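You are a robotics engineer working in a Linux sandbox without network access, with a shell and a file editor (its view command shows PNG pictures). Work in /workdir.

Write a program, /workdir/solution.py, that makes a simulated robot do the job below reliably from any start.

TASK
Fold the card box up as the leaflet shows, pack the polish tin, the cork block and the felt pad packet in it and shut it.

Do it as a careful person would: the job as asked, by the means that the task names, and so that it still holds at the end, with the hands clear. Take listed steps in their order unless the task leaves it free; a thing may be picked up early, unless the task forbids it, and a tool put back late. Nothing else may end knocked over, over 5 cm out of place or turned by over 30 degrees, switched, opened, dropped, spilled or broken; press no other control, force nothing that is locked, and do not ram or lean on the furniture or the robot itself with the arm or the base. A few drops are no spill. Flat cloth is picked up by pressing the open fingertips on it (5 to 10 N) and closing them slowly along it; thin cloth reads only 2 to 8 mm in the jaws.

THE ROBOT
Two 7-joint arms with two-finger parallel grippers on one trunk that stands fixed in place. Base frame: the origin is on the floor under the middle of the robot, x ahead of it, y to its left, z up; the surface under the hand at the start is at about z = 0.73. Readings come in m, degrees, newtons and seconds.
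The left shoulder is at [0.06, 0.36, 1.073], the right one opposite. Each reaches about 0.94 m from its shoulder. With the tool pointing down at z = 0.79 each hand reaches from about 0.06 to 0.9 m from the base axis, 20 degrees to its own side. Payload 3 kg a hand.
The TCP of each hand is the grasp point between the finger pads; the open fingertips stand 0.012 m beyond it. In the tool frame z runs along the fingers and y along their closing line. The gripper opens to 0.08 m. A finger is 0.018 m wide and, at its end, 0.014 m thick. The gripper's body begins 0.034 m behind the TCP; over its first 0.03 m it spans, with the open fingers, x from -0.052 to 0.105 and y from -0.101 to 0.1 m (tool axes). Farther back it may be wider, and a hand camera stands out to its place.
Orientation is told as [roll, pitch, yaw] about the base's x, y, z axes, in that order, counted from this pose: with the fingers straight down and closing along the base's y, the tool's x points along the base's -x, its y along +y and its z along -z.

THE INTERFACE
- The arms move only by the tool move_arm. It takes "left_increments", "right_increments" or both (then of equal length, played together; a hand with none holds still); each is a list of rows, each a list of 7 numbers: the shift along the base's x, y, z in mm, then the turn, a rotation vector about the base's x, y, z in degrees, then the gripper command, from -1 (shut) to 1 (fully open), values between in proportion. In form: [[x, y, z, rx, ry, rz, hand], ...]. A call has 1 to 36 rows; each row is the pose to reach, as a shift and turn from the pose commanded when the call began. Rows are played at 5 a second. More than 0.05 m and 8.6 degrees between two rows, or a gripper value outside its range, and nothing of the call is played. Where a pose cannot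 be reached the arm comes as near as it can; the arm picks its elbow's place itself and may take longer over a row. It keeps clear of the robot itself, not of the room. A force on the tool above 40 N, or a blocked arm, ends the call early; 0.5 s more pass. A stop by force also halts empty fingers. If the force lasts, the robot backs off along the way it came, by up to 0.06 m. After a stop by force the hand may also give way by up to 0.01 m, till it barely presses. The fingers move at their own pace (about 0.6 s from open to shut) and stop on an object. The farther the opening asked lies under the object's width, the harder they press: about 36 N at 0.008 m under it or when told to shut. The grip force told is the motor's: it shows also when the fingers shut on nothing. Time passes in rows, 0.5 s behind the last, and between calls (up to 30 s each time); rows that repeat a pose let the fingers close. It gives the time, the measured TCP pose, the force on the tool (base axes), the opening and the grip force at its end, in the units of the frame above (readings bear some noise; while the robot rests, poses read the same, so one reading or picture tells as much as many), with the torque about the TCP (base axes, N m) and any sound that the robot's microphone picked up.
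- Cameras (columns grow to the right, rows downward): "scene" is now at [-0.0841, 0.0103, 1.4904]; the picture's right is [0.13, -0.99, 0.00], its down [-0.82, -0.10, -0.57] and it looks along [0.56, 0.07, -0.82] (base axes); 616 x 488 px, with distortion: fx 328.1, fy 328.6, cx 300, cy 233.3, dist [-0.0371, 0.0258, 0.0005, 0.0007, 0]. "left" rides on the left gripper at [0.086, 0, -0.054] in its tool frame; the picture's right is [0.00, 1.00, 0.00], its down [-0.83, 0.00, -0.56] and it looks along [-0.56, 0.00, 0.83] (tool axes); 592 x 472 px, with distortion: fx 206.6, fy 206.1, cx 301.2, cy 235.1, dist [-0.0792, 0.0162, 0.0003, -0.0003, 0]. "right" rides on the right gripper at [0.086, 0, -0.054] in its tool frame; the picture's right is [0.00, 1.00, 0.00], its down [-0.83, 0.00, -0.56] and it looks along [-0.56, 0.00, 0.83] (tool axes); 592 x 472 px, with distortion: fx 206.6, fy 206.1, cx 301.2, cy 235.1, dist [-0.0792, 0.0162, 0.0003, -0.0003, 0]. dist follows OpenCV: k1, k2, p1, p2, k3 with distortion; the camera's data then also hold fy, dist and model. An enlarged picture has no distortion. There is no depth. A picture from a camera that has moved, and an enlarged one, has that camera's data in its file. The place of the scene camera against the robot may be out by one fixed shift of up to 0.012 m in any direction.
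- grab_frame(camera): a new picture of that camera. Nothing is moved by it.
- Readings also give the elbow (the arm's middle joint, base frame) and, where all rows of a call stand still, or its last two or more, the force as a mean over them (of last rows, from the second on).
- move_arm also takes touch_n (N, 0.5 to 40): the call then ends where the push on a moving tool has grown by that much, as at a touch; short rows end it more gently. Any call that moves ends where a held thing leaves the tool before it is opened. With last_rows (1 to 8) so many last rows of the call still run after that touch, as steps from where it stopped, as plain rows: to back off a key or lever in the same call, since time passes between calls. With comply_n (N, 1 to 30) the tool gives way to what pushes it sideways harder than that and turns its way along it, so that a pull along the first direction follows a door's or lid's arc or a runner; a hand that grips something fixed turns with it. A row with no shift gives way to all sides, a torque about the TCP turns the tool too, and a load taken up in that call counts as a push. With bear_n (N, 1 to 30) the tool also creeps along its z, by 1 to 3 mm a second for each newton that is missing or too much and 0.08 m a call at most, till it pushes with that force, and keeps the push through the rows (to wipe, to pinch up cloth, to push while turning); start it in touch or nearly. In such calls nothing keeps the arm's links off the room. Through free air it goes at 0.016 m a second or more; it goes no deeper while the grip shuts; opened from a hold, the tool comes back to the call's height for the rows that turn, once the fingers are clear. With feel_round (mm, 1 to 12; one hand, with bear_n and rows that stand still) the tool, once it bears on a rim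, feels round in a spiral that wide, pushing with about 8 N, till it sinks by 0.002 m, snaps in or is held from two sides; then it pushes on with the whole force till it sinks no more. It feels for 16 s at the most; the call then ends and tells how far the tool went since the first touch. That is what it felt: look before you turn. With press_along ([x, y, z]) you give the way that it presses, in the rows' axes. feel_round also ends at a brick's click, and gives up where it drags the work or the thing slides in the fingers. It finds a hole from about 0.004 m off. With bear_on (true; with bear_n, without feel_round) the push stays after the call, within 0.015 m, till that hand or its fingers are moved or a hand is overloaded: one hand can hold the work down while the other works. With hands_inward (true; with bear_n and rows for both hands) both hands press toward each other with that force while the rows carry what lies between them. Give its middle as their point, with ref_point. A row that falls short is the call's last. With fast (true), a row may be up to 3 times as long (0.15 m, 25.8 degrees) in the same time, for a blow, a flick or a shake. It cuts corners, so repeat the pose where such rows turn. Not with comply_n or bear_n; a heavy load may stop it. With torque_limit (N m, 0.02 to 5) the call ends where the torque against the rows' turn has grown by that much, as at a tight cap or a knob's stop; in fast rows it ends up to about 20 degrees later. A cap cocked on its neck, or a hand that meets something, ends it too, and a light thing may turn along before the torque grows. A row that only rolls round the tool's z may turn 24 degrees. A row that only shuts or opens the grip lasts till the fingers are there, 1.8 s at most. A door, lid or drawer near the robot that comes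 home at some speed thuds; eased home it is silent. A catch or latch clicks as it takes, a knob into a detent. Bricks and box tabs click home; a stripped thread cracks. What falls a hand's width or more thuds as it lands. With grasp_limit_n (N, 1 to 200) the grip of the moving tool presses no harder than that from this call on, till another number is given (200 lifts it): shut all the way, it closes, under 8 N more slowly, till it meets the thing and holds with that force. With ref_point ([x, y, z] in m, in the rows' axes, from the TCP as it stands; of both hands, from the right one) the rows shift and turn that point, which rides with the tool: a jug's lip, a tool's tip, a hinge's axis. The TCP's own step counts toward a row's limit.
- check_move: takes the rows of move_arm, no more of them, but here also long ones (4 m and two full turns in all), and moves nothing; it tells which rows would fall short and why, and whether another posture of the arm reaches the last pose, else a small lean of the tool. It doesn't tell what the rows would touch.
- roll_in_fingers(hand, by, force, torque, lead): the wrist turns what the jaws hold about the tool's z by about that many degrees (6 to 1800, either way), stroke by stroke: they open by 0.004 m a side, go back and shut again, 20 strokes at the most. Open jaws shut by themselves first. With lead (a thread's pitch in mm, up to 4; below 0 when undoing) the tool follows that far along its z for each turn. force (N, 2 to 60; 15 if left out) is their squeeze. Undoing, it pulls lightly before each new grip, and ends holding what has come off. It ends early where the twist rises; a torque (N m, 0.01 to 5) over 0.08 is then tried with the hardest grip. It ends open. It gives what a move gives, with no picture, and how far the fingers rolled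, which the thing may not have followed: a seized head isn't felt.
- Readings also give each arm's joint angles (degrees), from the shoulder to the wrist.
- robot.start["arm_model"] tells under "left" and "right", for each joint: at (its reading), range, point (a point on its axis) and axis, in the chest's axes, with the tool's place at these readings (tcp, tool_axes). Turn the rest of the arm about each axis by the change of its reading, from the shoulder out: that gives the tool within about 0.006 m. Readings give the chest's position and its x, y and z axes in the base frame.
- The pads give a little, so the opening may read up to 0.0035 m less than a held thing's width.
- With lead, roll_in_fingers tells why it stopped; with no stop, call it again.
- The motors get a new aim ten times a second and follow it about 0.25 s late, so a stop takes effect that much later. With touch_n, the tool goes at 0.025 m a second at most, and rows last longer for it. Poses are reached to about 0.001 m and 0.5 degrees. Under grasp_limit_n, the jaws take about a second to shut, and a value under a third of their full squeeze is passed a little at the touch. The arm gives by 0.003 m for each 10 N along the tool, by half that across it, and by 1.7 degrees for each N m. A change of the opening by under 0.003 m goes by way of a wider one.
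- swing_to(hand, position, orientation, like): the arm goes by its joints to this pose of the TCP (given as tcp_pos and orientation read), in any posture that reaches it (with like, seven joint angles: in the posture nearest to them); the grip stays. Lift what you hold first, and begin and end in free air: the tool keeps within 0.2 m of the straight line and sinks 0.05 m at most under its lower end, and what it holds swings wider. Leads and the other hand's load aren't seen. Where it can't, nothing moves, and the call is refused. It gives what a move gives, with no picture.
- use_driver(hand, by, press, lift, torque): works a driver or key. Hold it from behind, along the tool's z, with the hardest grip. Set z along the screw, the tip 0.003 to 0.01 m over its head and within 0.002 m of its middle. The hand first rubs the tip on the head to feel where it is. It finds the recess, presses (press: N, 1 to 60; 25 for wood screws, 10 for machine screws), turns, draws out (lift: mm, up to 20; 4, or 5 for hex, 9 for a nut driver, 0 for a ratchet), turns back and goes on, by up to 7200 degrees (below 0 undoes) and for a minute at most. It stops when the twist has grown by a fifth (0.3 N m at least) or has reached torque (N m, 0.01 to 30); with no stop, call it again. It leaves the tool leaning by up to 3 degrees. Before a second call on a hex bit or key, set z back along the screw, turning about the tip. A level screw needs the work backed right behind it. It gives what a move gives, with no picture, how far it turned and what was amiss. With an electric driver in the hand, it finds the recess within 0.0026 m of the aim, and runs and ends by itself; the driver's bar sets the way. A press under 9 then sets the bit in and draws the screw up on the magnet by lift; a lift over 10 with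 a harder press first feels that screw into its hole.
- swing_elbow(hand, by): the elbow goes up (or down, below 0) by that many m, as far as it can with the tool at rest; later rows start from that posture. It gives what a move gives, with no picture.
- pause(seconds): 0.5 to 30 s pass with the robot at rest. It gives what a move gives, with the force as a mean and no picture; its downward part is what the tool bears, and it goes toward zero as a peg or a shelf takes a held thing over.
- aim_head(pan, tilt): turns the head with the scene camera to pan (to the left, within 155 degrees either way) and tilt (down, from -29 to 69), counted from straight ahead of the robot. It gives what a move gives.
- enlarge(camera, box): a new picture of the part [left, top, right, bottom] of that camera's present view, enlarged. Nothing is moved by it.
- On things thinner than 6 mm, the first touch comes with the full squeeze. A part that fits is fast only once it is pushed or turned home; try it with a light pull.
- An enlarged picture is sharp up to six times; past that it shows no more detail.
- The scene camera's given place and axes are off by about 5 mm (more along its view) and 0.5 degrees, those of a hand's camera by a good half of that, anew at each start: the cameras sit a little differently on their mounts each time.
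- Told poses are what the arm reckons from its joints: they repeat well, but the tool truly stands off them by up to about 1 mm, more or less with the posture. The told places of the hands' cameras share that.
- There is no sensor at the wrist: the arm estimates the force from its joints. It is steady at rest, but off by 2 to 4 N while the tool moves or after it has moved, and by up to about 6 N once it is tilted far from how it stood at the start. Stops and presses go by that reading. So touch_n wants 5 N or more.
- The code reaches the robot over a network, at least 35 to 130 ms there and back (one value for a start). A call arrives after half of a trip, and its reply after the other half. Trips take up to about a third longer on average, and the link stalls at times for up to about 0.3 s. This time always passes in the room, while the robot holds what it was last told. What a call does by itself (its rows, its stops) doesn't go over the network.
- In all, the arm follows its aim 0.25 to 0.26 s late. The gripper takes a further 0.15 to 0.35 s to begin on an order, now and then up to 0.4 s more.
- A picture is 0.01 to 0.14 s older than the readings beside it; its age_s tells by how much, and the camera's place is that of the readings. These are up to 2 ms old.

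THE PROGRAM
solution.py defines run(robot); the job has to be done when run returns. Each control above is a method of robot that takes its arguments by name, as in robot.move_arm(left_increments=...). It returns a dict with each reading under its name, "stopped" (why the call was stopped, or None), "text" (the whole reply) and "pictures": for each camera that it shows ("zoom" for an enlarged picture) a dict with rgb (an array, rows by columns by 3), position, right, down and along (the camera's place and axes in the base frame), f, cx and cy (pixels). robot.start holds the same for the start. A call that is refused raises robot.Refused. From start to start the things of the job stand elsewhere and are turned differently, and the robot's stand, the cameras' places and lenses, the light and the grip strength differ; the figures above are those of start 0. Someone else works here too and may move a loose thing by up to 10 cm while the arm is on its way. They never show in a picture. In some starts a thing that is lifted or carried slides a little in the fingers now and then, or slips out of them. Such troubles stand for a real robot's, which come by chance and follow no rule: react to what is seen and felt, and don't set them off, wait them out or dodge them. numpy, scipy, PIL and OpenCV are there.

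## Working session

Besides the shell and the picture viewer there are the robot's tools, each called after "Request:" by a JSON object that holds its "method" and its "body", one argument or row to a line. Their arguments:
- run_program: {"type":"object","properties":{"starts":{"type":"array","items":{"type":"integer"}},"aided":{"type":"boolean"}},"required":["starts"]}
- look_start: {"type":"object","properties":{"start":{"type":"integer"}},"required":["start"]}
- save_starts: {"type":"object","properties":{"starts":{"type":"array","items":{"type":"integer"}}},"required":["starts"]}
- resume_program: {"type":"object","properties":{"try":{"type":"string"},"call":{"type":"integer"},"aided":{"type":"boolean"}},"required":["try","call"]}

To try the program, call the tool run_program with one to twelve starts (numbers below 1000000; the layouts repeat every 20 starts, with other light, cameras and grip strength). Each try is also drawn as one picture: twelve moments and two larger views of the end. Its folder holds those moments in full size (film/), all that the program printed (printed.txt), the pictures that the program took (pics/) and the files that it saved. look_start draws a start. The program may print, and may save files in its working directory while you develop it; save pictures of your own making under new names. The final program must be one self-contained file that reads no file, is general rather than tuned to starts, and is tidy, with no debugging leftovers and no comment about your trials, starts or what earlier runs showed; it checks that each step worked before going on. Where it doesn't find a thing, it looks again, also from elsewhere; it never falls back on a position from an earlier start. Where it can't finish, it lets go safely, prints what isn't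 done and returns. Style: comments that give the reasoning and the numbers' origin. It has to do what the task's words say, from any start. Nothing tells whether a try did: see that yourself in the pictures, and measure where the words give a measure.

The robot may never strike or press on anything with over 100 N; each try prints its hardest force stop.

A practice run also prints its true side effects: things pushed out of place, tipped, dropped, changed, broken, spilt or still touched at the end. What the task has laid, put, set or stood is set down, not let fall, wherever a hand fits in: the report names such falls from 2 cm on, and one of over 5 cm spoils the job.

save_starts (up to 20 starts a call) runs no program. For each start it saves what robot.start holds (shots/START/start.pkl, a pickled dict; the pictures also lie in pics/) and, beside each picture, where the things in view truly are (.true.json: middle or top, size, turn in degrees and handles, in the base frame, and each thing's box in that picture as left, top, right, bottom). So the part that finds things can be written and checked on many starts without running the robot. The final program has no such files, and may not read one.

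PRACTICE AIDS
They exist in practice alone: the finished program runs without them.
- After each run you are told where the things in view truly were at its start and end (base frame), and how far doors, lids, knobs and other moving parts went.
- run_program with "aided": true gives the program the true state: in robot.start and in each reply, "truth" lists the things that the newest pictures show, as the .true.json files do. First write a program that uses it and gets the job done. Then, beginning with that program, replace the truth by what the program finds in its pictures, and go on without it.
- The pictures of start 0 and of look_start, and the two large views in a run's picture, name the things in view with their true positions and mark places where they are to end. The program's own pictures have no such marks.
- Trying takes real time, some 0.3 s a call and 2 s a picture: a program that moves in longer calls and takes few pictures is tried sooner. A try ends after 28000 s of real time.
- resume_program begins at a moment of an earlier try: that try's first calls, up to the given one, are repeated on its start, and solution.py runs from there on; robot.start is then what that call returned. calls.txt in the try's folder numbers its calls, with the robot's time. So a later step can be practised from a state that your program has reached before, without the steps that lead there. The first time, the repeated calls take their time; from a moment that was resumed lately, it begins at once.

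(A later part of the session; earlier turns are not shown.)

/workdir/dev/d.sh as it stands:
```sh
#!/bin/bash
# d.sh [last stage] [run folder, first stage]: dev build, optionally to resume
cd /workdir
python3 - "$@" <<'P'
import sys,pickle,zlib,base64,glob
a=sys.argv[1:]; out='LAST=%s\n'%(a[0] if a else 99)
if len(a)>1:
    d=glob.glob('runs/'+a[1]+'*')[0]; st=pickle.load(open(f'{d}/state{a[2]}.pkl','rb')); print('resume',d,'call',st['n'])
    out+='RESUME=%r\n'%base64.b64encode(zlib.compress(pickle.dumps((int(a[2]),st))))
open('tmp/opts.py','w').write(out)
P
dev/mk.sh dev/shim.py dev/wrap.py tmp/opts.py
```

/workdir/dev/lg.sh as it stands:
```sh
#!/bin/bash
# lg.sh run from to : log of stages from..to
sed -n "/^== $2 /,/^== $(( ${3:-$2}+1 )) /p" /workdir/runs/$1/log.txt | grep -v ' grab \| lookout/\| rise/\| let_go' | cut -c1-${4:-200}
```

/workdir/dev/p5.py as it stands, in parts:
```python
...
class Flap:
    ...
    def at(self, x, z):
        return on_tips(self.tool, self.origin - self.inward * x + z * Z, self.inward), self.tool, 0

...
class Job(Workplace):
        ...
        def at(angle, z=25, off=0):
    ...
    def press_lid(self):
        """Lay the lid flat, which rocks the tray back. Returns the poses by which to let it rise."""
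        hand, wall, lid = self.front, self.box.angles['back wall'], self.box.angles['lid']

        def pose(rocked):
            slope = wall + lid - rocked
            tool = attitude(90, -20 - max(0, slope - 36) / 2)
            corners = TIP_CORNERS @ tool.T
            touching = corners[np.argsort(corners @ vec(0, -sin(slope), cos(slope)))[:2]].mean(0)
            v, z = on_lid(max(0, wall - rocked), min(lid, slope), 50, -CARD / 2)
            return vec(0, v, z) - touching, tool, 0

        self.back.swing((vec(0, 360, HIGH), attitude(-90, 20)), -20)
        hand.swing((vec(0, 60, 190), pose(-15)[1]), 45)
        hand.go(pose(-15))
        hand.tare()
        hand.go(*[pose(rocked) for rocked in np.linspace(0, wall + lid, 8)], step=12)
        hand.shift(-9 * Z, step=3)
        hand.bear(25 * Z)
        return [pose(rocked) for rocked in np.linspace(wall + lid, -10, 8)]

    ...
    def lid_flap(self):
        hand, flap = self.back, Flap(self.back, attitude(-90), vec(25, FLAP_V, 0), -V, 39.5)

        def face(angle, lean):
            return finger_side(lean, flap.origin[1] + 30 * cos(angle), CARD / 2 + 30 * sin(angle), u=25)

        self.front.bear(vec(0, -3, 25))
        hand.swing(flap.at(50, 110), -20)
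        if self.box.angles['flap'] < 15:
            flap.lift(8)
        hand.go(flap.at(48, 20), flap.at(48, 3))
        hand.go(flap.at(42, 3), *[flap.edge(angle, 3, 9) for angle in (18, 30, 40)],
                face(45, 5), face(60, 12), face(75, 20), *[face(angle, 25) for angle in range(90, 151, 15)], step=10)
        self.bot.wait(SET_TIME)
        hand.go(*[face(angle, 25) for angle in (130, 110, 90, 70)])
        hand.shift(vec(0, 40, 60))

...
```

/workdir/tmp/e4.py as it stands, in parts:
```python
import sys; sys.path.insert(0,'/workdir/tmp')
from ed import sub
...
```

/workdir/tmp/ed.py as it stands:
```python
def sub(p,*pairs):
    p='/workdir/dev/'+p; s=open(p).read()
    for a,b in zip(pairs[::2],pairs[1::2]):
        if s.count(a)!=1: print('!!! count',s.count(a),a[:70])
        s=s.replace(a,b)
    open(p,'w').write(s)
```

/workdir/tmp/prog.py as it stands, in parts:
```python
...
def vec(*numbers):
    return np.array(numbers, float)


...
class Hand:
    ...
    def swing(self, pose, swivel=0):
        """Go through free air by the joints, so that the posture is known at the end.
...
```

```bash
cd /workdir; python3 - <<'E'
import sys; sys.path.insert(0,'/workdir/tmp')
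from ed import sub
sub('p5.py',"hand.swing((vec(0, 60, 190), pose(-15)[1]), 45)","hand.swing((vec(0, 60, 190), pose(-15)[1]), 65)","hand.swing(flap.at(50, 110), -20)","hand.swing(flap.at(50, 110), -15)")
E
python3 dev/dry2.py "[1,0,6]" && dev/d.sh
```

```text
1 goal [530. 110.] wall 705.0 cork 661,-219>660,-370
  t 553 calls 269 ymax 599
    8:wing* gap 79 ymax 478 slack 26 err -0 leaf 288 box 1
    8:lid_flap* gap 93 ymax 478 slack 28 err -0 leaf 301 box 9
0 goal [ 405. -110.] wall 645.0 cork 361,-336>380,-410
  t 549 calls 269 ymax 576
    1:park/take* gap 382 ymax 495 slack 1 err -0 leaf 319 box 99
    1:park/take gap 419 ymax 495 slack 1 err 0 leaf 399 box 99
    4:ears gap 44 ymax 480 slack 3 err 0 leaf 208 box 99
    8:wing* gap 65 ymax 517 slack 6 err -0 leaf 249 box 1
    8:wing gap 14 ymax 470 slack 5 err 0 leaf 179 box 99
    8:lid_flap* gap 67 ymax 472 slack 7 err -0 leaf 249 box 8
    8:lid_flap gap 3 ymax 545 slack 15 err 0 leaf 249 box 99
6 goal [405. 110.] wall 650.0 felt 416,340>500,410 poli 398,-283>540,-370
  t 574 calls 281 ymax 527
    4:ears gap 44 ymax 480 slack 3 err 0 leaf 139 box 99
    8:wing* gap 64 ymax 471 slack 6 err -0 leaf 313 box 1
    8:wing gap 14 ymax 471 slack 5 err 0 leaf 247 box 99
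    8:lid_flap* gap 67 ymax 471 slack 7 err -0 leaf 313 box 8
    8:lid_flap gap 3 ymax 471 slack 15 err 0 leaf 313 box 99
```

Request:
{"method": "run_program", "body": {
  "starts": [2,1,0,14],
  "aided": true
}}

```text
start 2: the program ran to its end; ended at 468 s after 261 calls; force stops 0; side effects: none; picture: runs/035_start2/film.png
truly, at the start (base frame, m): card box middle [0.624, 0.066, 0.731], turned 12.0 degrees; polish tin middle [0.788, -0.149, 0.74], turned -154.0 degrees; card box inside top [0.624, 0.068, 0.733], turned 12.0 degrees; cork block middle [0.675, -0.195, 0.739], turned 176.0 degrees; felt pad packet middle [0.622, 0.607, 0.74], turned 67.0 degrees; card box lid middle [0.579, 0.288, 0.731], turned to 0.0 degrees (shut 90.0, open 0.0); card box lid flap middle [0.558, 0.391, 0.731], turned to 0.0 degrees (shut 90.0, open 0.0); card box left lid wing middle [0.48, 0.27, 0.731], turned to 0.0 degrees (shut 90.0, open 0.0); card box right lid wing middle [0.677, 0.311, 0.731], turned to 0.0 degrees (shut 90.0, open 0.0); card box back wall middle [0.601, 0.179, 0.731], turned to -0.0 degrees (shut 90.0, open 0.0); card box left back ear middle [0.493, 0.157, 0.731], turned to 0.0 degrees (shut 90.0, open 0.0); card box right back ear middle [0.709, 0.201, 0.731], turned to 0.0 degrees (shut 90.0, open 0.0); card box inner wall middle [0.659, -0.101, 0.731], turned to 0.0 degrees (shut 90.0, open 0.0); card box left front ear middle [0.54, -0.071, 0.731], turned to -0.0 degrees (shut 90.0, open 0.0); card box wall top middle [0.653, -0.074, 0.731], turned to -0.0 degrees (shut 90.0, open 0.0); card box front wall middle [0.648, -0.047, 0.731], turned to -0.0 degrees (shut 90.0, open 0.0)
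truly, at the end (base frame, m): card box middle [0.517, -0.07, 0.731], turned 4.0 degrees; polish tin middle [0.788, -0.149, 0.74], turned -154.0 degrees; card box inside top [0.517, -0.068, 0.733], turned 4.0 degrees; cork block middle [0.759, -0.261, 0.739], turned -180.0 degrees; felt pad packet middle [0.622, 0.607, 0.74], turned 67.0 degrees; card box inner wall middle [0.525, -0.173, 0.79], turned to 68.0 degrees (shut 90.0, open 0.0); card box wall top middle [0.526, -0.192, 0.773], turned to 24.9 degrees (shut 90.0, open 0.0); card box lid flap middle [0.492, 0.261, 0.732], turned to 0.3 degrees (shut 90.0, open 0.0); card box left front ear middle [0.466, -0.164, 0.756], turned to 86.6 degrees (shut 90.0, open 0.0); card box left lid wing middle [0.399, 0.151, 0.732], turned to 0.2 degrees (shut 90.0, open 0.0); card box front wall middle [0.525, -0.176, 0.751], turned to 51.8 degrees (shut 90.0, open 0.0); card box lid middle [0.5, 0.155, 0.732], turned to -0.0 degrees (shut 90.0, open 0.0); card box left side middle [0.43, -0.077, 0.756], turned to 89.1 degrees (shut 90.0, open 0.0); card box right front ear middle [0.583, -0.157, 0.758], turned to 83.9 degrees (shut 90.0, open 0.0); card box left back ear middle [0.409, 0.034, 0.755], turned to -29.6 degrees (shut 90.0, open 0.0); card box right lid wing middle [0.6, 0.166, 0.732], turned to 0.5 degrees (shut 90.0, open 0.0)
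truly, parts that move: card box lid turns from 90 (shut) to 0 (open) degrees: 0 at the start, -1.5 to 0.1 on the way, -0 at the end; card box lid flap turns from 90 (shut) to 0 (open) degrees: 0 at the start, 0 to 0.5 on the way, 0.3 at the end; card box left lid wing turns from 90 (shut) to 0 (open) degrees: 0 at the start, 0 to 0.3 on the way, 0.2 at the end; card box right lid wing turns from 90 (shut) to 0 (open) degrees: 0 at the start, 0 to 0.5 on the way, 0.5 at the end; card box back wall turns from 90 (shut) to 0 (open) degrees: -0 at the start, -2.6 to 1.2 on the way, 0 at the end; card box left back ear turns from 90 (shut) to 0 (open) degrees: 0 at the start, -61.1 to 0 on the way, -29.6 at the end; card box right back ear turns from 90 (shut) to 0 (open) degrees: 0 at the start, -34.3 to 0.1 on the way, -14 at the end; card box inner wall turns from 90 (shut) to 0 (open) degrees: 0 at the start, -1.1 to 119.6 on the way, 68 at the end
Rolling in the inner wall: stopped in row 10 (right hand): the held thing left the tool; the commanded pose is now the measured one
Stopped: the front wall Rolling in the inner wall did not work

start 1: the program ran to its end; ended at 1017 s after 656 calls; force stops 0; side effects: none; picture: runs/035_start1/film.png
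truly, at the start (base frame, m): card box middle [0.619, 0.207, 0.731], turned 172.0 degrees; polish tin middle [0.764, -0.22, 0.74], turned 79.0 degrees; card box inside top [0.619, 0.205, 0.733], turned 172.0 degrees; cork block middle [0.659, -0.213, 0.739], turned 84.0 degrees; felt pad packet middle [0.587, 0.492, 0.74], turned 114.0 degrees; card box right front ear middle [0.527, 0.339, 0.731], turned to -0.0 degrees (shut 90.0, open 0.0); card box lid flap middle [0.571, -0.122, 0.731], turned to 0.0 degrees (shut 90.0, open 0.0); card box right side middle [0.51, 0.223, 0.731], turned to 0.0 degrees (shut 90.0, open 0.0); card box left lid wing middle [0.685, -0.035, 0.731], turned to 0.0 degrees (shut 90.0, open 0.0); card box front wall middle [0.636, 0.322, 0.731], turned to -0.0 degrees (shut 90.0, open 0.0); card box wall top middle [0.64, 0.349, 0.731], turned to -0.0 degrees (shut 90.0, open 0.0); card box lid middle [0.586, -0.017, 0.731], turned to 0.0 degrees (shut 90.0, open 0.0); card box inner wall middle [0.644, 0.375, 0.731], turned to 0.0 degrees (shut 90.0, open 0.0); card box right back ear middle [0.493, 0.109, 0.731], turned to 0.0 degrees (shut 90.0, open 0.0); card box right lid wing middle [0.486, -0.005, 0.731], turned to 0.0 degrees (shut 90.0, open 0.0); card box back wall middle [0.602, 0.093, 0.731], turned to -0.0 degrees (shut 90.0, open 0.0)
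truly, at the end (base frame, m): card box middle [0.526, 0.103, 0.731], turned 179.0 degrees; polish tin middle [0.764, -0.22, 0.74], turned 79.0 degrees; card box inside top [0.525, 0.101, 0.733], turned 179.0 degrees; cork block middle [0.493, 0.13, 0.742], turned -2.0 degrees; felt pad packet middle [0.587, 0.492, 0.74], turned 114.0 degrees; card box lid flap middle [0.52, -0.188, 0.834], turned to 83.5 degrees (shut 90.0, open 0.0); card box wall top middle [0.527, 0.191, 0.78], turned to 87.8 degrees (shut 90.0, open 0.0); card box right lid wing middle [0.442, -0.108, 0.8], turned to 98.0 degrees (shut 90.0, open 0.0); card box front wall middle [0.527, 0.195, 0.756], turned to 89.4 degrees (shut 90.0, open 0.0); card box inner wall middle [0.527, 0.188, 0.756], turned to 91.4 degrees (shut 90.0, open 0.0); card box lid middle [0.522, -0.114, 0.781], turned to 3.2 degrees (shut 90.0, open 0.0); card box right side middle [0.439, 0.104, 0.756], turned to 89.1 degrees (shut 90.0, open 0.0); card box left lid wing middle [0.601, -0.111, 0.8], turned to 98.4 degrees (shut 90.0, open 0.0); card box left side middle [0.612, 0.101, 0.756], turned to 89.1 degrees (shut 90.0, open 0.0); card box right back ear middle [0.464, 0.014, 0.756], turned to 85.3 degrees (shut 90.0, open 0.0)
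truly, parts that move: card box right front ear turns from 90 (shut) to 0 (open) degrees: -0 at the start, -64.1 to 148.5 on the way, 89.6 at the end; card box lid flap turns from 90 (shut) to 0 (open) degrees: 0 at the start, 0 to 145.4 on the way, 83.5 at the end; card box right side turns from 90 (shut) to 0 (open) degrees: 0 at the start, -1.4 to 156.4 on the way, 89.1 at the end; card box left lid wing turns from 90 (shut) to 0 (open) degrees: 0 at the start, 0 to 169.6 on the way, 98.4 at the end; card box front wall turns from 90 (shut) to 0 (open) degrees: -0 at the start, -0 to 90.7 on the way, 89.4 at the end; card box wall top turns from 90 (shut) to 0 (open) degrees: -0 at the start, -0 to 88 on the way, 87.8 at the end; card box lid turns from 90 (shut) to 0 (open) degrees: 0 at the start, -1.3 to 19.6 on the way, 3.2 at the end; card box inner wall turns from 90 (shut) to 0 (open) degrees: 0 at the start, -1.3 to 110.2 on the way, 91.4 at the end
Moving the felt pad packet: the felt pad packet was not grasped
Moving the felt pad packet: the felt pad packet was not grasped
Moving the felt pad packet: the felt pad packet was not grasped
Moving the felt pad packet: the felt pad packet was not grasped
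Moving the felt pad packet: the felt pad packet was not grasped
Stopped: packing the felt pad packet the felt pad packet could not be moved

start 0: the program ran to its end; ended at 802 s after 476 calls; force stops 0; side effects: none; picture: runs/035_start0/film.png
truly, at the start (base frame, m): card box middle [0.466, -0.038, 0.731], turned -1.0 degrees; polish tin middle [0.607, -0.302, 0.74], turned 137.0 degrees; card box inside top [0.466, -0.036, 0.733], turned -1.0 degrees; cork block middle [0.368, -0.333, 0.739], turned 13.0 degrees; felt pad packet middle [0.453, 0.5, 0.74], turned 62.0 degrees; card box right lid wing middle [0.57, 0.19, 0.731], turned to 0.0 degrees (shut 90.0, open 0.0); card box right back ear middle [0.578, 0.076, 0.731], turned to 0.0 degrees (shut 90.0, open 0.0); leaflet middle [0.818, 0.144, 0.863], turned -107.0 degrees; card box lid middle [0.469, 0.188, 0.731], turned to 0.0 degrees (shut 90.0, open 0.0); card box back wall middle [0.468, 0.078, 0.731], turned to -0.0 degrees (shut 90.0, open 0.0); card box lid flap middle [0.471, 0.294, 0.731], turned to 0.0 degrees (shut 90.0, open 0.0); card box right front ear middle [0.575, -0.157, 0.731], turned to -0.0 degrees (shut 90.0, open 0.0); card box right side middle [0.577, -0.04, 0.731], turned to 0.0 degrees (shut 90.0, open 0.0); card box inner wall middle [0.464, -0.208, 0.731], turned to 0.0 degrees (shut 90.0, open 0.0); card box wall top middle [0.464, -0.181, 0.731], turned to -0.0 degrees (shut 90.0, open 0.0); card box left lid wing middle [0.368, 0.193, 0.731], turned to 0.0 degrees (shut 90.0, open 0.0)
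truly, at the end (base frame, m): card box middle [0.398, -0.098, 0.731], turned 0.0 degrees; polish tin middle [0.434, -0.093, 0.743], turned 136.0 degrees; card box inside top [0.398, -0.096, 0.733], turned 0.0 degrees; cork block middle [0.364, -0.126, 0.742], turned -1.0 degrees; felt pad packet middle [0.368, -0.059, 0.743], turned -1.0 degrees; card box lid flap middle [0.4, 0.187, 0.838], turned to 91.0 degrees (shut 90.0, open 0.0); card box wall top middle [0.397, -0.186, 0.779], turned to 94.6 degrees (shut 90.0, open 0.0); card box front wall middle [0.397, -0.19, 0.756], turned to 89.4 degrees (shut 90.0, open 0.0); card box inner wall middle [0.397, -0.182, 0.755], turned to 84.5 degrees (shut 90.0, open 0.0); card box left lid wing middle [0.32, 0.113, 0.802], turned to 98.2 degrees (shut 90.0, open 0.0); card box right front ear middle [0.454, -0.187, 0.755], turned to 89.6 degrees (shut 90.0, open 0.0); card box lid middle [0.399, 0.118, 0.784], turned to 7.2 degrees (shut 90.0, open 0.0); card box right lid wing middle [0.478, 0.112, 0.802], turned to 99.1 degrees (shut 90.0, open 0.0); card box left side middle [0.311, -0.097, 0.756], turned to 89.8 degrees (shut 90.0, open 0.0); card box right side middle [0.484, -0.098, 0.756], turned to 90.1 degrees (shut 90.0, open 0.0); card box left back ear middle [0.339, -0.006, 0.756], turned to 83.9 degrees (shut 90.0, open 0.0)
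truly, parts that move: card box right lid wing turns from 90 (shut) to 0 (open) degrees: 0 at the start, 0 to 170.8 on the way, 99.1 at the end; card box right back ear turns from 90 (shut) to 0 (open) degrees: 0 at the start, -68 to 148.6 on the way, 85.2 at the end; card box lid turns from 90 (shut) to 0 (open) degrees: 0 at the start, -1.3 to 30.6 on the way, 7.2 at the end; card box back wall turns from 90 (shut) to 0 (open) degrees: -0 at the start, -0.5 to 25.1 on the way, 18.3 at the end; card box lid flap turns from 90 (shut) to 0 (open) degrees: 0 at the start, 0 to 154.3 on the way, 91 at the end; card box right front ear turns from 90 (shut) to 0 (open) degrees: -0 at the start, -68.1 to 148.5 on the way, 89.6 at the end; card box right side turns from 90 (shut) to 0 (open) degrees: 0 at the start, 0 to 157.7 on the way, 90.1 at the end; card box inner wall turns from 90 (shut) to 0 (open) degrees: 0 at the start, -1.2 to 106.6 on the way, 84.5 at the end
Moving the felt pad packet: the felt pad packet is not where it was put
Shutting the lid: there is nothing under the holding hand
Shutting the lid: the box is not as expected in the pictures
Shutting the lid: there is nothing under the holding hand
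Shutting the lid: the box is not as expected in the pictures
Shutting the lid: there is nothing under the holding hand
Shutting the lid: the box is not as expected in the pictures
Stopped: shutting the lid Shutting the lid did not work

start 14: the program ran to its end; ended at 871 s after 528 calls; force stops 3, the hardest at 51 N; side effects: none; picture: runs/035_start14/film.png
truly, at the start (base frame, m): card box middle [0.585, -0.096, 0.731], turned 18.0 degrees; polish tin middle [0.547, -0.355, 0.74], turned 42.0 degrees; card box inside top [0.585, -0.095, 0.733], turned 18.0 degrees; cork block middle [0.601, -0.5, 0.739], turned 160.0 degrees; felt pad packet middle [0.622, 0.309, 0.74], turned 10.0 degrees; card box inner wall middle [0.638, -0.258, 0.731], turned to 0.0 degrees (shut 90.0, open 0.0); card box left front ear middle [0.516, -0.242, 0.731], turned to -0.0 degrees (shut 90.0, open 0.0); card box wall top middle [0.629, -0.233, 0.731], turned to -0.0 degrees (shut 90.0, open 0.0); card box front wall middle [0.621, -0.207, 0.731], turned to -0.0 degrees (shut 90.0, open 0.0); card box back wall middle [0.55, 0.014, 0.731], turned to -0.0 degrees (shut 90.0, open 0.0); card box right back ear middle [0.655, 0.047, 0.731], turned to 0.0 degrees (shut 90.0, open 0.0); card box lid middle [0.516, 0.119, 0.731], turned to -0.0 degrees (shut 90.0, open 0.0); card box right lid wing middle [0.611, 0.153, 0.731], turned to 0.0 degrees (shut 90.0, open 0.0); card box left back ear middle [0.445, -0.021, 0.731], turned to 0.0 degrees (shut 90.0, open 0.0); card box right side middle [0.691, -0.062, 0.731], turned to 0.0 degrees (shut 90.0, open 0.0); card box left lid wing middle [0.419, 0.091, 0.731], turned to 0.0 degrees (shut 90.0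, open 0.0)
truly, at the end (base frame, m): card box middle [0.532, -0.111, 0.731], turned -2.0 degrees; polish tin middle [0.57, -0.107, 0.743], turned 42.0 degrees; card box inside top [0.532, -0.109, 0.733], turned -2.0 degrees; cork block middle [0.499, -0.138, 0.742], turned 179.0 degrees; felt pad packet middle [0.502, -0.071, 0.743], turned -2.0 degrees; card box lid flap middle [0.533, -0.069, 0.925], turned to 90.9 degrees (shut 90.0, open 0.0); card box wall top middle [0.529, -0.199, 0.78], turned to 89.4 degrees (shut 90.0, open 0.0); card box front wall middle [0.529, -0.203, 0.756], turned to 89.4 degrees (shut 90.0, open 0.0); card box left lid wing middle [0.455, -0.037, 0.847], turned to 98.5 degrees (shut 90.0, open 0.0); card box left side middle [0.446, -0.109, 0.756], turned to 91.6 degrees (shut 90.0, open 0.0); card box lid middle [0.535, -0.021, 0.851], turned to 57.8 degrees (shut 90.0, open 0.0); card box right lid wing middle [0.613, -0.042, 0.847], turned to 97.9 degrees (shut 90.0, open 0.0); card box right side middle [0.618, -0.114, 0.756], turned to 91.6 degrees (shut 90.0, open 0.0); card box left back ear middle [0.476, -0.02, 0.755], turned to 88.4 degrees (shut 90.0, open 0.0)
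truly, parts that move: card box inner wall turns from 90 (shut) to 0 (open) degrees: 0 at the start, -1.2 to 115.5 on the way, 89.8 at the end; card box left front ear turns from 90 (shut) to 0 (open) degrees: -0 at the start, -61.6 to 149 on the way, 89.6 at the end; card box wall top turns from 90 (shut) to 0 (open) degrees: -0 at the start, -0 to 89.5 on the way, 89.4 at the end; card box front wall turns from 90 (shut) to 0 (open) degrees: -0 at the start, -0 to 90.8 on the way, 89.4 at the end; card box back wall turns from 90 (shut) to 0 (open) degrees: -0 at the start, -1 to 90.5 on the way, 52.8 at the end; card box right back ear turns from 90 (shut) to 0 (open) degrees: 0 at the start, -45 to 147.1 on the way, 88.4 at the end; card box lid turns from 90 (shut) to 0 (open) degrees: -0 at the start, -1.1 to 92.3 on the way, 57.8 at the end; card box right lid wing turns from 90 (shut) to 0 (open) degrees: 0 at the start, 0 to 168.7 on the way, 97.9 at the end
Placing the blank: stopped in row 4 (left hand): the force on the tool passed its limit at 40 N (the readings are from after the stop); the commanded pose is now the measured one
Moving the felt pad packet: the felt pad packet is not where it was put
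Shutting the lid: stopped in row 4 (left hand): the force on the tool passed its limit at 51 N (the readings are from after the stop); the commanded pose is now the measured one
Shutting the lid: stopped in row 4 (left hand): the force on the tool passed its limit at 51 N (the readings are from after the stop); the commanded pose is now the measured one
Shutting the lid: the box is not as expected in the pictures
Stopped: shutting the lid Shutting the lid did not work
```

```bash
cd /workdir; dev/lg.sh 035_start2 5 5 170 | sed -n '/roll_front/,$p' | cut -c1-170 | head -70
```

```text
180 swin roll_front/front_wall R(505,-348,130.6) F 0,-1,0|0,-2,2  
181 swin hold_base/roll_front L(570,-54,145.4) F 0,-1,-1|-1,-2,0  
182  hold/hold_base L(569,-54,24.3) F 0,-2,0|0,-1,-1  
183  hold/hold_base L(570,-55,14.9) F -6,2,23|-1,-1,-1  box=528,-107,y2,t0 fw=38
184  bear/hold L(570,-55,14.8) F -1,1,24|0,0,-1  
185  bear/hold L(570,-55,14.7) F -3,2,28|-1,0,-1  
186  roll_front R(505,-327,55.2) F -3,2,28|-2,-2,0  
187  roll_front R(501,-234,77.7) F -3,2,29|-1,-3,0  iw=2 wt=19 fw=84 Lfe=89 Rfe=88
188  roll_front R(501,-181,46.1) F -2,2,29|0,-7,7  iw=68 wt=48 Lfe=97 fw=91 Rs=84 Rfe=94
191  roll_front L(563,66,149.3) F -1,-3,-1|2,-2,2  iw=71 wt=49 Lfe=93 fw=90
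192  roll_front R(500,-178,21.2) F 0,-2,0|-2,-2,4  box=527,-104,y2,t0 iw=85 Lfe=89 fw=87 wt=48 Rfe=89 Rs=86
193  roll_front R(501,-184,23.7) F 1,-2,0|2,1,9  box=527,-106,y2,t1 Lfe=92 iw=109 fw=91 wt=36 Rfe=92 bw=1
194  roll_front R(502,-187,22.1) F 1,-2,0|4,1,9  box=528,-110,y3,t1 Lfe=91 iw=111 wt=35 Rfe=91
195  roll_front R(501,-195,20.7) F 0,-2,0|2,-4,9  box=526,-112,y2,t9 fw=90 Lfe=90 iw=120 wt=38 Rfe=90 Ls=87 lid=-2 bw=-3 Rs=87
196  roll_front R(501,-185,21.3) F -1,-2,-1|1,-1,5  box=528,-98,y1,t0 Lfe=88 fw=78 iw=92 wt=22 Rfe=88 Rs=86 bw=0 lid=0
197  roll_front R(501,-188,21.4) F 0,-2,-1|2,2,11  box=528,-100,y2,t0 iw=98 wt=15
198  roll_front R(501,-194,20.4) F 2,-1,-1|4,-1,8  box=527,-101,y2,t12 fw=72 iw=100 wt=16 Rfe=87 lid=-1 bw=-3
199  roll_front R(500,-185,21.2) F 0,-1,0|2,-1,6  box=527,-98,y2,t0 fw=79 iw=92 wt=21 Rfe=88 bw=0 lid=0
200  roll_front R(501,-189,21.2) F 0,-2,0|0,0,8  box=527,-101,y2,t0 fw=78 iw=99 wt=15
201  roll_front R(501,-194,20.4) F 0,-1,0|2,-1,8  box=526,-102,y3,t11 fw=72 iw=100 Rfe=87 lid=-1 bw=-2
202  roll_front R(500,-190,134.1) F -1,0,0|0,-2,1  box=526,-89,y2,t0 iw=68 wt=25 Lfe=86 fw=52 Rfe=84 bw=0 lid=0
   LOOK 525.1,-98.6,y2.2 n394 o0.98 front wall 63, wall top 1, inner wall 94
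207 swin roll_front/front_wall R(503,-255,144.2) F 0,-1,0|0,-1,0  
208 swin hold_base/roll_front L(568,-47,144.9) F -2,-2,-1|-2,-2,0  
209  hold/hold_base L(568,-48,24.2) F 2,-1,0|-2,-2,0  
210  hold/hold_base L(569,-47,15.2) F -6,1,23|-1,-2,0  
211  bear/hold L(569,-47,15.0) F -1,3,25|-1,-2,0  
212  bear/hold L(569,-47,15.0) F 1,2,26|-1,-2,0  
213  roll_front R(500,-193,32.2) F 1,2,24|0,-2,-1  
214  roll_front R(500,-176,45.1) F 1,1,24|-1,-6,4  Lfe=88 fw=72 Rs=84 Rfe=87
217  roll_front L(560,74,150.2) F 0,-1,-1|1,-1,0  box=523,-73,y2,t0 fw=54
218  roll_front R(500,-172,21.8) F 0,-2,-1|0,0,3  box=523,-68,y2,t0 fw=45 Lfe=86 iw=90 wt=30 Rs=87
219  roll_front R(501,-179,24.2) F 0,-2,1|-2,-9,17  STOP row 10 (right hand): the held thing left the tool box=523,-78,y2,t0 fw=61 Lfe=88 iw=97 wt=24 Rfe=94 Ls=90 Rs=90
222  grip/lift R(501,-176,24.6) F 0,-1,-1|2,-1,4  box=523,-77,y2,t0 fw=60 iw=91 wt=30 Rfe=88 Ls=89 Rs=89
226 swin rest/part L(379,330,319.3) F 1,-2,0|2,-1,1  
228 swin rest/part R(380,-331,320.1) F -1,-1,0|0,0,0  
   LOOK 523.8,-86.8,y2.6 n312 o0.99 front wall 63, wall top -0, inner wall 88
233 swin roll_front/front_wall R(503,-244,144.2) F 0,-1,0|-1,-1,0  
234 swin hold_base/roll_front L(566,-35,145.1) F 0,-1,-1|0,0,0  
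235  hold/hold_base L(567,-35,24.4) F 0,-2,-1|-1,0,-1  
236  hold/hold_base L(567,-35,15.1) F -6,3,22|0,-1,-1  
237  bear/hold L(567,-35,14.8) F -3,1,26|0,-1,0  
238  roll_front R(499,-182,31.9) F -2,0,25|0,-1,1  fw=50 wt=25 iw=70
239  roll_front R(499,-162,43.0) F -2,0,25|-2,-1,0  Lfe=88 iw=68 wt=24 fw=74 Rs=84 Rfe=87
242  roll_front L(558,85,149.7) F 0,-1,-1|-1,-1,0  box=521,-61,y2,t0 fw=55
243  roll_front R(500,-160,21.7) F 0,-1,-1|3,0,5  box=520,-55,y2,t0 fw=45 Lfe=86 iw=90 wt=30 Rfe=85 Rs=87
244  roll_front R(500,-166,23.4) F 0,-1,-1|3,2,10  box=520,-66,y3,t0 fw=61 Lfe=88 iw=99 wt=23 Rfe=100 Ls=90 Rs=90
245  roll_front R(500,-171,22.7) F 0,-1,0|4,1,10  box=520,-72,y3,t0 fw=64 iw=104 wt=17 Rfe=102 Rs=91
246  roll_front R(500,-176,19.8) F 0,-2,-1|0,1,7  box=519,-75,y3,t16 fw=63 Rfe=89 lid=-1 bw=-2 Rs=90
247  roll_front R(500,-167,21.8) F 0,-1,-1|0,1,6  box=519,-74,y4,t0 fw=71 iw=90 wt=28 Ls=89 Rs=88 bw=0 lid=0
248  roll_front R(500,-170,21.8) F 0,-1,-1|-2,1,13  box=519,-77,y4,t0 iw=96 wt=22 Rfe=88
249  roll_front R(500,-177,20.5) F 0,-1,-1|2,0,7  box=518,-80,y4,t14 fw=68 wt=23 Rfe=87 lid=-1 bw=-3
250  roll_front R(500,-167,21.4) F 0,-1,1|0,0,6  box=519,-78,y4,t0 fw=76 Lfe=89 iw=91 wt=24 Rfe=88 Rs=86 bw=0 lid=0
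251  roll_front R(500,-171,21.6) F 0,-1,1|-1,1,7  box=519,-80,y4,t0 iw=99 wt=16
252  roll_front R(500,-176,20.9) F 0,0,0|2,-1,9  box=517,-83,y4,t14 fw=72 Lfe=88 iw=100 Rfe=87 lid=-1 bw=-2
253  roll_front R(498,-171,134.0) F 0,-2,0|0,-4,-1  box=517,-70,y4,t0 iw=68 wt=25 Lfe=87 fw=52 Rfe=84 bw=0 lid=0
   LOOK 517.3,-80.0,y4.5 n390 o0.98 front wall 63, wall top 0, inner wall 92
259 swin rest/part L(379,330,319.6) F 0,-2,-1|0,0,1  
261 swin rest/part R(380,-330,320.1) F 1,-1,0|2,-3,0  
```

```bash
cd /workdir; for s in 1 0 14; do echo "--- $s"; dev/lg.sh 035_start$s 5 5 150 | sed -n '/roll_front/,$p' | tail -17; done
```

```text
--- 1
183  bear/hold R(571,56,15.9) F -1,-1,-1|3,0,24  
184  roll_front L(503,328,56.6) F 1,0,0|2,-1,24  
185  roll_front L(501,235,79.4) F 0,0,-1|3,0,26  iw=4 wt=32 Ls=82 fw=76 Rfe=88 Lfe=87 Rs=85
186  roll_front L(501,182,45.7) F -2,2,4|3,0,25  iw=51 wt=64 fw=91 Rfe=95 Ls=86 Lfe=95 Rs=86
189  roll_front R(565,-65,150.0) F -3,0,4|3,1,-2  box=525,107,y178,t0 iw=51 wt=66 fw=90
190  roll_front L(500,180,21.9) F -2,1,4|2,2,-1  box=525,107,y179,t0 iw=52 fw=88 Rfe=90 wt=85 Lfe=90 Rs=89 Ls=89
191  roll_front L(501,186,23.1) F -2,-3,7|2,1,-1  box=526,105,y178,t1 iw=75 fw=90 wt=86 bw=1
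192  roll_front L(501,191,21.4) F -2,-2,7|1,1,-1  box=527,103,y179,t0 iw=110 wt=70 Ls=88 bw=0
193  roll_front L(501,195,20.3) F -2,0,4|1,1,-1  box=527,106,y179,t0
194  grip/roll_front L(501,195,20.3) F -3,1,5|1,1,-1  
195  bear/roll_front L(501,195,18.7) F -7,3,16|1,0,-1  iw=106 wt=74
196  bear/roll_front L(502,195,17.9) F -4,1,22|1,0,-1 heard: click, click iw=100 wt=80 Ls=89
197 paus roll_front/front_wall L(502,195,17.8) R(565,-65,150.3) F -4,2,23|1,0,-1  
198  roll_front L(500,195,18.8) F -3,1,1|2,0,-1  box=525,106,y179,t0
199  grip/roll_front L(501,195,19.4) F -2,1,-1|2,0,-1  box=526,106,y179,t0
   LOOK 525.6,105.4,y-1.0 n210 o0.98 front wall 91, wall top 96, inner wall 90
== 6 the back ears t=340 
--- 0
166  roll_front R(368,-323,56.3) F -1,4,26|-2,-2,-1  
167  roll_front R(369,-229,79.4) F 0,3,27|-2,-2,-1  iw=2 wt=21 fw=82 Lfe=88 Rfe=89 Ls=85
168  roll_front R(369,-176,45.2) F 2,2,26|-1,-2,5  iw=21 wt=92 Lfe=94 fw=91 Rs=90 Rfe=94 Ls=90
171  roll_front L(440,69,150.1) F 2,-1,1|-1,0,2  iw=19 wt=95 Lfe=93 fw=90 Rfe=93
172  roll_front R(369,-174,22.2) F 2,-1,0|-2,-1,6  box=398,-103,y0,t0 iw=38 Lfe=92 fw=91 wt=98 Rfe=92
173  roll_front R(371,-180,22.6) F 2,0,-1|1,2,7  box=399,-101,y0,t1 iw=71 wt=89 bw=1
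174  roll_front R(370,-185,20.7) F 2,0,1|-3,-1,10  box=399,-97,y0,t0 Lfe=90 fw=90 iw=107 wt=74 Rfe=90 bw=0
175  roll_front R(370,-188,19.7) F 2,-1,0|1,2,9  box=399,-100,y0,t0 iw=106
176  grip/roll_front R(370,-189,19.5) F 2,-1,1|-1,2,9  iw=105 wt=76
177  bear/roll_front R(370,-188,17.9) F 3,-1,0|-4,-2,21 heard: click, click iw=100 wt=81
178  bear/roll_front R(370,-189,17.4) F 3,-1,0|0,-4,29  iw=97 wt=84
179  bear/roll_front R(370,-188,17.4) F 3,0,0|-2,0,20  iw=96 wt=85
180 paus roll_front/front_wall L(440,69,150.2) R(370,-188,17.3) F 4,0,0|-4,-1,26  iw=95 wt=86
181  roll_front R(370,-188,17.8) F 4,0,1|0,1,2  
182  grip/roll_front R(370,-188,17.9) F 3,1,1|0,1,1  fw=89 iw=94 wt=85
   LOOK 399.5,-99.4,y-0.1 n327 o0.99 front wall 88, wall top 90, inner wall 90
== 6 the back ears t=319 
--- 14
238  roll_front R(500,-236,78.4) F 1,3,25|-2,0,-3  iw=3 wt=28 fw=79 Lfe=88 Rs=83 Rfe=88
239  roll_front R(502,-185,46.8) F 0,2,24|-2,-6,11  iw=61 wt=53 Lfe=97 fw=91 Rs=85 Rfe=96
242  roll_front L(569,62,150.1) F -1,1,-1|-5,-1,2  box=528,-107,y0,t0 iw=59 wt=60 fw=90
243  roll_front R(501,-180,21.4) F -1,1,0|-2,-1,4  box=528,-107,y1,t0 iw=69 Lfe=89 fw=87 wt=68 Rfe=89 Ls=87 Rs=87
244  roll_front R(501,-187,21.9) F 0,1,-2|-3,2,10  box=528,-105,y1,t0 iw=100 fw=91 Lfe=91 wt=66 Rfe=92 Ls=88 Rs=88
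245  roll_front R(501,-192,21.1) F 0,0,0|-1,1,7  box=528,-104,y1,t0 fw=90 iw=113 Lfe=90 wt=67 Rfe=90
246  roll_front R(501,-196,20.3) F 0,0,-1|-5,-1,11  box=528,-107,y0,t0 iw=116 wt=64
247  grip/roll_front R(501,-196,20.3) F 0,0,-1|-2,0,6  
248  bear/roll_front R(501,-196,19.4) F 0,0,-1|-4,-3,20  iw=115 wt=65
249  bear/roll_front R(501,-196,19.2) F -1,1,-1|-4,-2,24  iw=114 wt=66
250 paus roll_front/front_wall L(569,62,150.2) R(501,-196,19.0) F -1,0,0|-5,-2,22  iw=112 wt=67
251  bear/roll_front R(501,-196,17.5) F -1,1,-1|-4,-2,33 heard: click, click box=528,-107,y0,t1 iw=100 wt=80 Ls=89 Rs=89 bw=-1
252 paus roll_front/front_wall L(569,63,150.3) R(501,-196,17.5) F -1,1,-1|-3,-2,31  wt=81
253  roll_front R(500,-197,18.4) F -1,0,0|0,0,0  box=527,-108,y0,t0
254  grip/roll_front R(500,-197,18.5) F -1,0,0|1,1,1  box=527,-108,y1,t0 iw=99 wt=80 bw=0
   LOOK 526.6,-106.9,y0.5 n301 o1.00 front wall 87, wall top 90, inner wall 90
== 6 the back ears t=397 
```

```bash
cd /workdir; echo "--1"; dev/lg.sh 035_start1 9 10 150 | head -42; echo "--0"; dev/lg.sh 035_start0 10 13 150 | head -70
```

```text
--1
== 9 packing the cork block t=602 
331 swin rest/take L(380,330,320.4) F -1,-1,1|3,1,0  
332 swin take/pack R(660,-374,180.6) F -2,-1,0|3,0,-1  
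333  take/pack R(660,-372,100.2) F -2,-1,1|1,0,0  
335  take/pack R(656,-365,42.4) F -2,-1,1|1,2,-2  
336  take/pack R(656,-365,19.5) F -3,-1,1|1,1,-1  
337  grip/take R(656,-366,19.5) F -3,-1,1|2,1,-1  cork=656,-369,740,y91,t0
338  put/pack R(496,130,34.5) F -2,-1,-1|2,0,-1  cork=493,130,755,y-1,t0
339  put/pack R(497,130,34.4) F -2,-1,-1|2,0,-1  
340  put/pack R(496,130,22.0) F -2,-1,-1|3,1,2  cork=493,130,742,y-2,t0
341  grip/put R(496,130,20.2) F -2,-1,-1|2,1,-1  box=526,103,y179,t0
== 10 packing the felt pad packet t=628 
345 swin rest/take R(380,-331,320.5) F -2,-1,-1|2,2,-1  
346 swin take/pack L(590,494,180.5) F 0,-1,1|2,1,-1  
347  take/pack L(590,494,100.6) F 0,0,0|1,1,-3  
350 swin overviews/<genexpr> L(400,230,380.9) F 0,-1,-1|2,0,-1  
351 swin overviews/<genexpr> R(400,-230,380.3) F -1,0,-1|2,1,-1  
354 swin overviews/<genexpr> L(570,260,360.5) F -2,-2,2|2,0,0  
355 swin overviews/<genexpr> R(569,-260,360.6) F -2,-1,1|1,1,-2  
358 swin rest/take R(380,-330,320.5) F -1,-1,1|1,0,-1  
359 swin take/pack L(588,492,180.4) F -2,-1,0|2,1,-2  
360  take/pack L(589,494,101.2) F 0,0,1|2,1,-1  
363 swin overviews/<genexpr> L(400,230,379.9) F -2,-2,-1|2,1,-2  
364 swin overviews/<genexpr> R(400,-230,380.3) F -2,-2,-1|1,1,-2  
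367 swin overviews/<genexpr> L(570,260,360.5) F -2,0,1|2,0,-1  
368 swin overviews/<genexpr> R(570,-261,360.6) F -2,0,1|1,0,0  
371 swin rest/take R(380,-330,320.6) F -3,0,1|0,0,0  
372 swin take/pack L(589,493,179.8) F -2,0,-1|1,0,-1  
373  take/pack L(589,493,101.2) F -2,0,-2|1,0,-1  
376 swin overviews/<genexpr> L(400,230,380.9) F -1,0,1|0,0,-1  
377 swin overviews/<genexpr> R(400,-230,380.0) F -1,0,1|1,-1,-2  
380 swin overviews/<genexpr> L(571,260,360.3) F 0,-1,2|2,-1,-2  
381 swin overviews/<genexpr> R(570,-261,360.0) F 0,0,1|1,1,0  
384 swin rest/take R(380,-331,320.4) F 0,-1,1|1,0,0  
385 swin take/pack L(589,493,180.1) F -2,0,0|1,0,-1  
386  take/pack L(589,494,101.0) F -2,-1,-2|2,0,-1  
389 swin overviews/<genexpr> L(400,230,380.3) F -1,1,0|2,1,1  
390 swin overviews/<genexpr> R(400,-230,380.5) F 0,1,0|0,0,-1  
393 swin overviews/<genexpr> L(570,260,360.1) F 0,0,0|0,0,-1  
394 swin overviews/<genexpr> R(570,-260,360.3) F 0,0,-1|0,0,-1  
397 swin rest/part L(380,330,320.7) F 0,-1,-2|2,1,0  
398 swin rest/part R(380,-330,321.2) F -1,-1,-2|1,1,-1  
--0
== 10 packing the felt pad packet t=564 
309 swin rest/take R(380,-330,320.6) F 1,3,0|0,0,-2  
310 swin take/pack L(458,498,180.0) F 1,0,3|-1,0,-2  
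311  take/pack L(458,498,100.8) F 2,1,0|-2,0,-2  
313  take/pack L(453,499,42.2) F 1,2,1|-1,0,-2  
314  take/pack L(454,499,18.9) F 1,2,1|-1,0,-2  
315  grip/take L(454,499,18.8) F 1,2,1|-1,0,-2  felt=454,499,740,y61,t0
316  put/pack L(440,-59,84.8) F 1,0,0|-2,0,-1  felt=439,-59,806,y-1,t0
317  put/pack L(369,-58,34.2) F 1,1,0|-2,0,-1  felt=369,-59,756,y-1,t0
318  put/pack L(369,-59,34.2) F 1,2,1|-2,0,-1  
319  put/pack L(368,-59,21.8) F 2,1,1|-2,0,-1  STOP row 4 (left hand): F changed by as much as was asked felt=368,-59,743,y-1,t0
320  grip/put L(368,-59,21.8) F 1,1,1|-2,0,-1  cork=365,-126,742,y-1,t0
326 swin rest/part L(380,330,319.9) F 1,-1,1|-2,0,-1  
327 swin overviews/<genexpr> L(400,230,379.9) F 1,2,0|-2,1,-1  
328 swin overviews/<genexpr> R(400,-230,380.5) F 1,2,1|0,1,-4  
331 swin overviews/<genexpr> L(570,260,359.5) F 0,2,1|0,2,-3  
332 swin overviews/<genexpr> R(570,-260,359.7) F 2,1,0|-2,1,-1  
== 11 packing the polish tin t=601 
335 swin rest/take L(380,330,319.9) F 2,1,1|-1,0,-1  
336 swin take/pack R(606,-307,180.6) F 1,2,1|-1,0,-1  
337  take/pack R(606,-306,100.0) F 1,1,-1|-1,0,-1  
339  take/pack R(611,-303,41.5) F 1,3,1|0,0,-2  
340  take/pack R(611,-303,19.1) F 2,2,2|-2,1,0  
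341  grip/take R(611,-303,19.2) F 1,1,2|-2,0,-1  poli=607,-303,740,y137,t0
342  put/pack R(439,-93,83.7) F 2,1,-1|-1,-2,-3  poli=435,-93,805,y137,t0
343  put/pack R(439,-93,46.4) F 2,1,-2|-1,0,-1  poli=435,-93,767,y137,t0
344  put/pack R(438,-93,22.0) F 0,2,-1|-2,-1,-1  STOP row 7 (right hand): F changed by as much as was asked poli=434,-93,743,y136,t0
345  grip/put R(438,-93,22.0) F 0,2,-1|-2,-1,-2  
== 12 looking at the packed box t=621 
   LOOK 398.3,-98.0,y-0.4 n399 o0.91 
== 13 shutting the lid t=627 
352 swin hold_rim/shut R(398,-208,155.0) F 2,1,-1|-2,0,-1  
353  hold/hold_rim R(398,-187,74.4) F 0,1,1|-3,1,0  
354  hold/hold_rim R(398,-187,65.6) F 2,0,1|-4,2,29  
355  bear/hold R(398,-187,65.9) F 1,1,-1|-1,-1,10  fw=90
356  bear/hold R(398,-187,65.5) F 1,1,-1|-7,2,33  wt=95 iw=84
357  bear/hold R(398,-187,65.9) F 1,2,0|1,0,9  
361 swin rest/part L(380,330,320.2) F 2,0,0|-2,0,0  
363 swin rest/part R(380,-330,320.1) F 1,3,-1|-1,0,-3  
364 paus is_shut L(380,330,319.9) R(380,-330,320.1) F 0,2,0|-1,0,-2  
   LOOK 397.9,-98.1,y-0.4 n291 o0.83 back wall 98, lid 102
371 swin overviews/<genexpr> L(400,230,380.1) F 2,1,0|-1,0,0  
372 swin overviews/<genexpr> R(400,-230,380.0) F 1,2,0|-1,0,-2  
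375 swin overviews/<genexpr> L(570,260,360.1) F 0,1,-1|-2,0,-2  
376 swin overviews/<genexpr> R(570,-261,360.0) F 1,2,-1|-2,-1,-2  
   LOOK 394.9,79.5,y-10.3 n45 o0.84 back wall 102, lid 102
385 swin overviews/<genexpr> L(400,230,380.2) F 2,2,1|0,0,-1  
386 swin overviews/<genexpr> R(400,-230,380.4) F 2,2,1|-1,2,-2  
389 swin overviews/<genexpr> L(570,260,359.6) F 2,2,0|-2,2,-1  
390 swin overviews/<genexpr> R(570,-260,359.8) F 1,2,2|-4,0,-1  
393 swin rest/part L(380,330,320.0) F 1,2,0|-2,0,-2  
394 swin rest/part R(380,-330,320.0) F 1,2,-1|-1,0,-2  
395 swin hold_rim/shut R(399,-24,155.3) F 1,1,1|-2,0,0  
396  hold/hold_rim R(399,-1,74.6) F -1,2,1|-3,1,-2  
397  hold/hold_rim R(399,-3,57.7) F 0,1,-1|-2,3,0  
398  bear/hold R(399,-2,51.0) F -1,1,0|-2,2,0  
399  bear/hold R(400,-1,45.3) F -1,2,0|-2,1,0  
400  bear/hold R(400,-1,40.9) F 1,2,-1|-1,1,4  
404 swin rest/part R(380,-330,319.8) F 2,1,2|1,0,-2  
405 paus is_shut L(380,330,319.9) R(380,-330,319.8) F 2,2,0|0,0,-2  
   LOOK 394.9,79.2,y-10.1 n45 o0.84 back wall 102, lid 102
412 swin overviews/<genexpr> L(400,230,380.2) F 1,1,2|-2,0,-2  
413 swin overviews/<genexpr> R(400,-230,380.0) F 1,1,1|-1,1,-2  
416 swin overviews/<genexpr> L(570,261,360.1) F 1,0,0|-2,0,-2  
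417 swin overviews/<genexpr> R(570,-261,359.9) F 1,1,0|-1,0,-1  
   LOOK 395.0,79.6,y-10.4 n45 o0.84 back wall 102, lid 102
426 swin overviews/<genexpr> L(400,230,380.3) F 2,1,0|-2,0,-3  
427 swin overviews/<genexpr> R(399,-230,380.0) F 2,1,-1|-1,2,-2  
430 swin overviews/<genexpr> L(570,260,359.7) F 0,1,0|-1,1,-2  
431 swin overviews/<genexpr> R(570,-260,360.3) F 2,0,-1|-3,1,-3  
```

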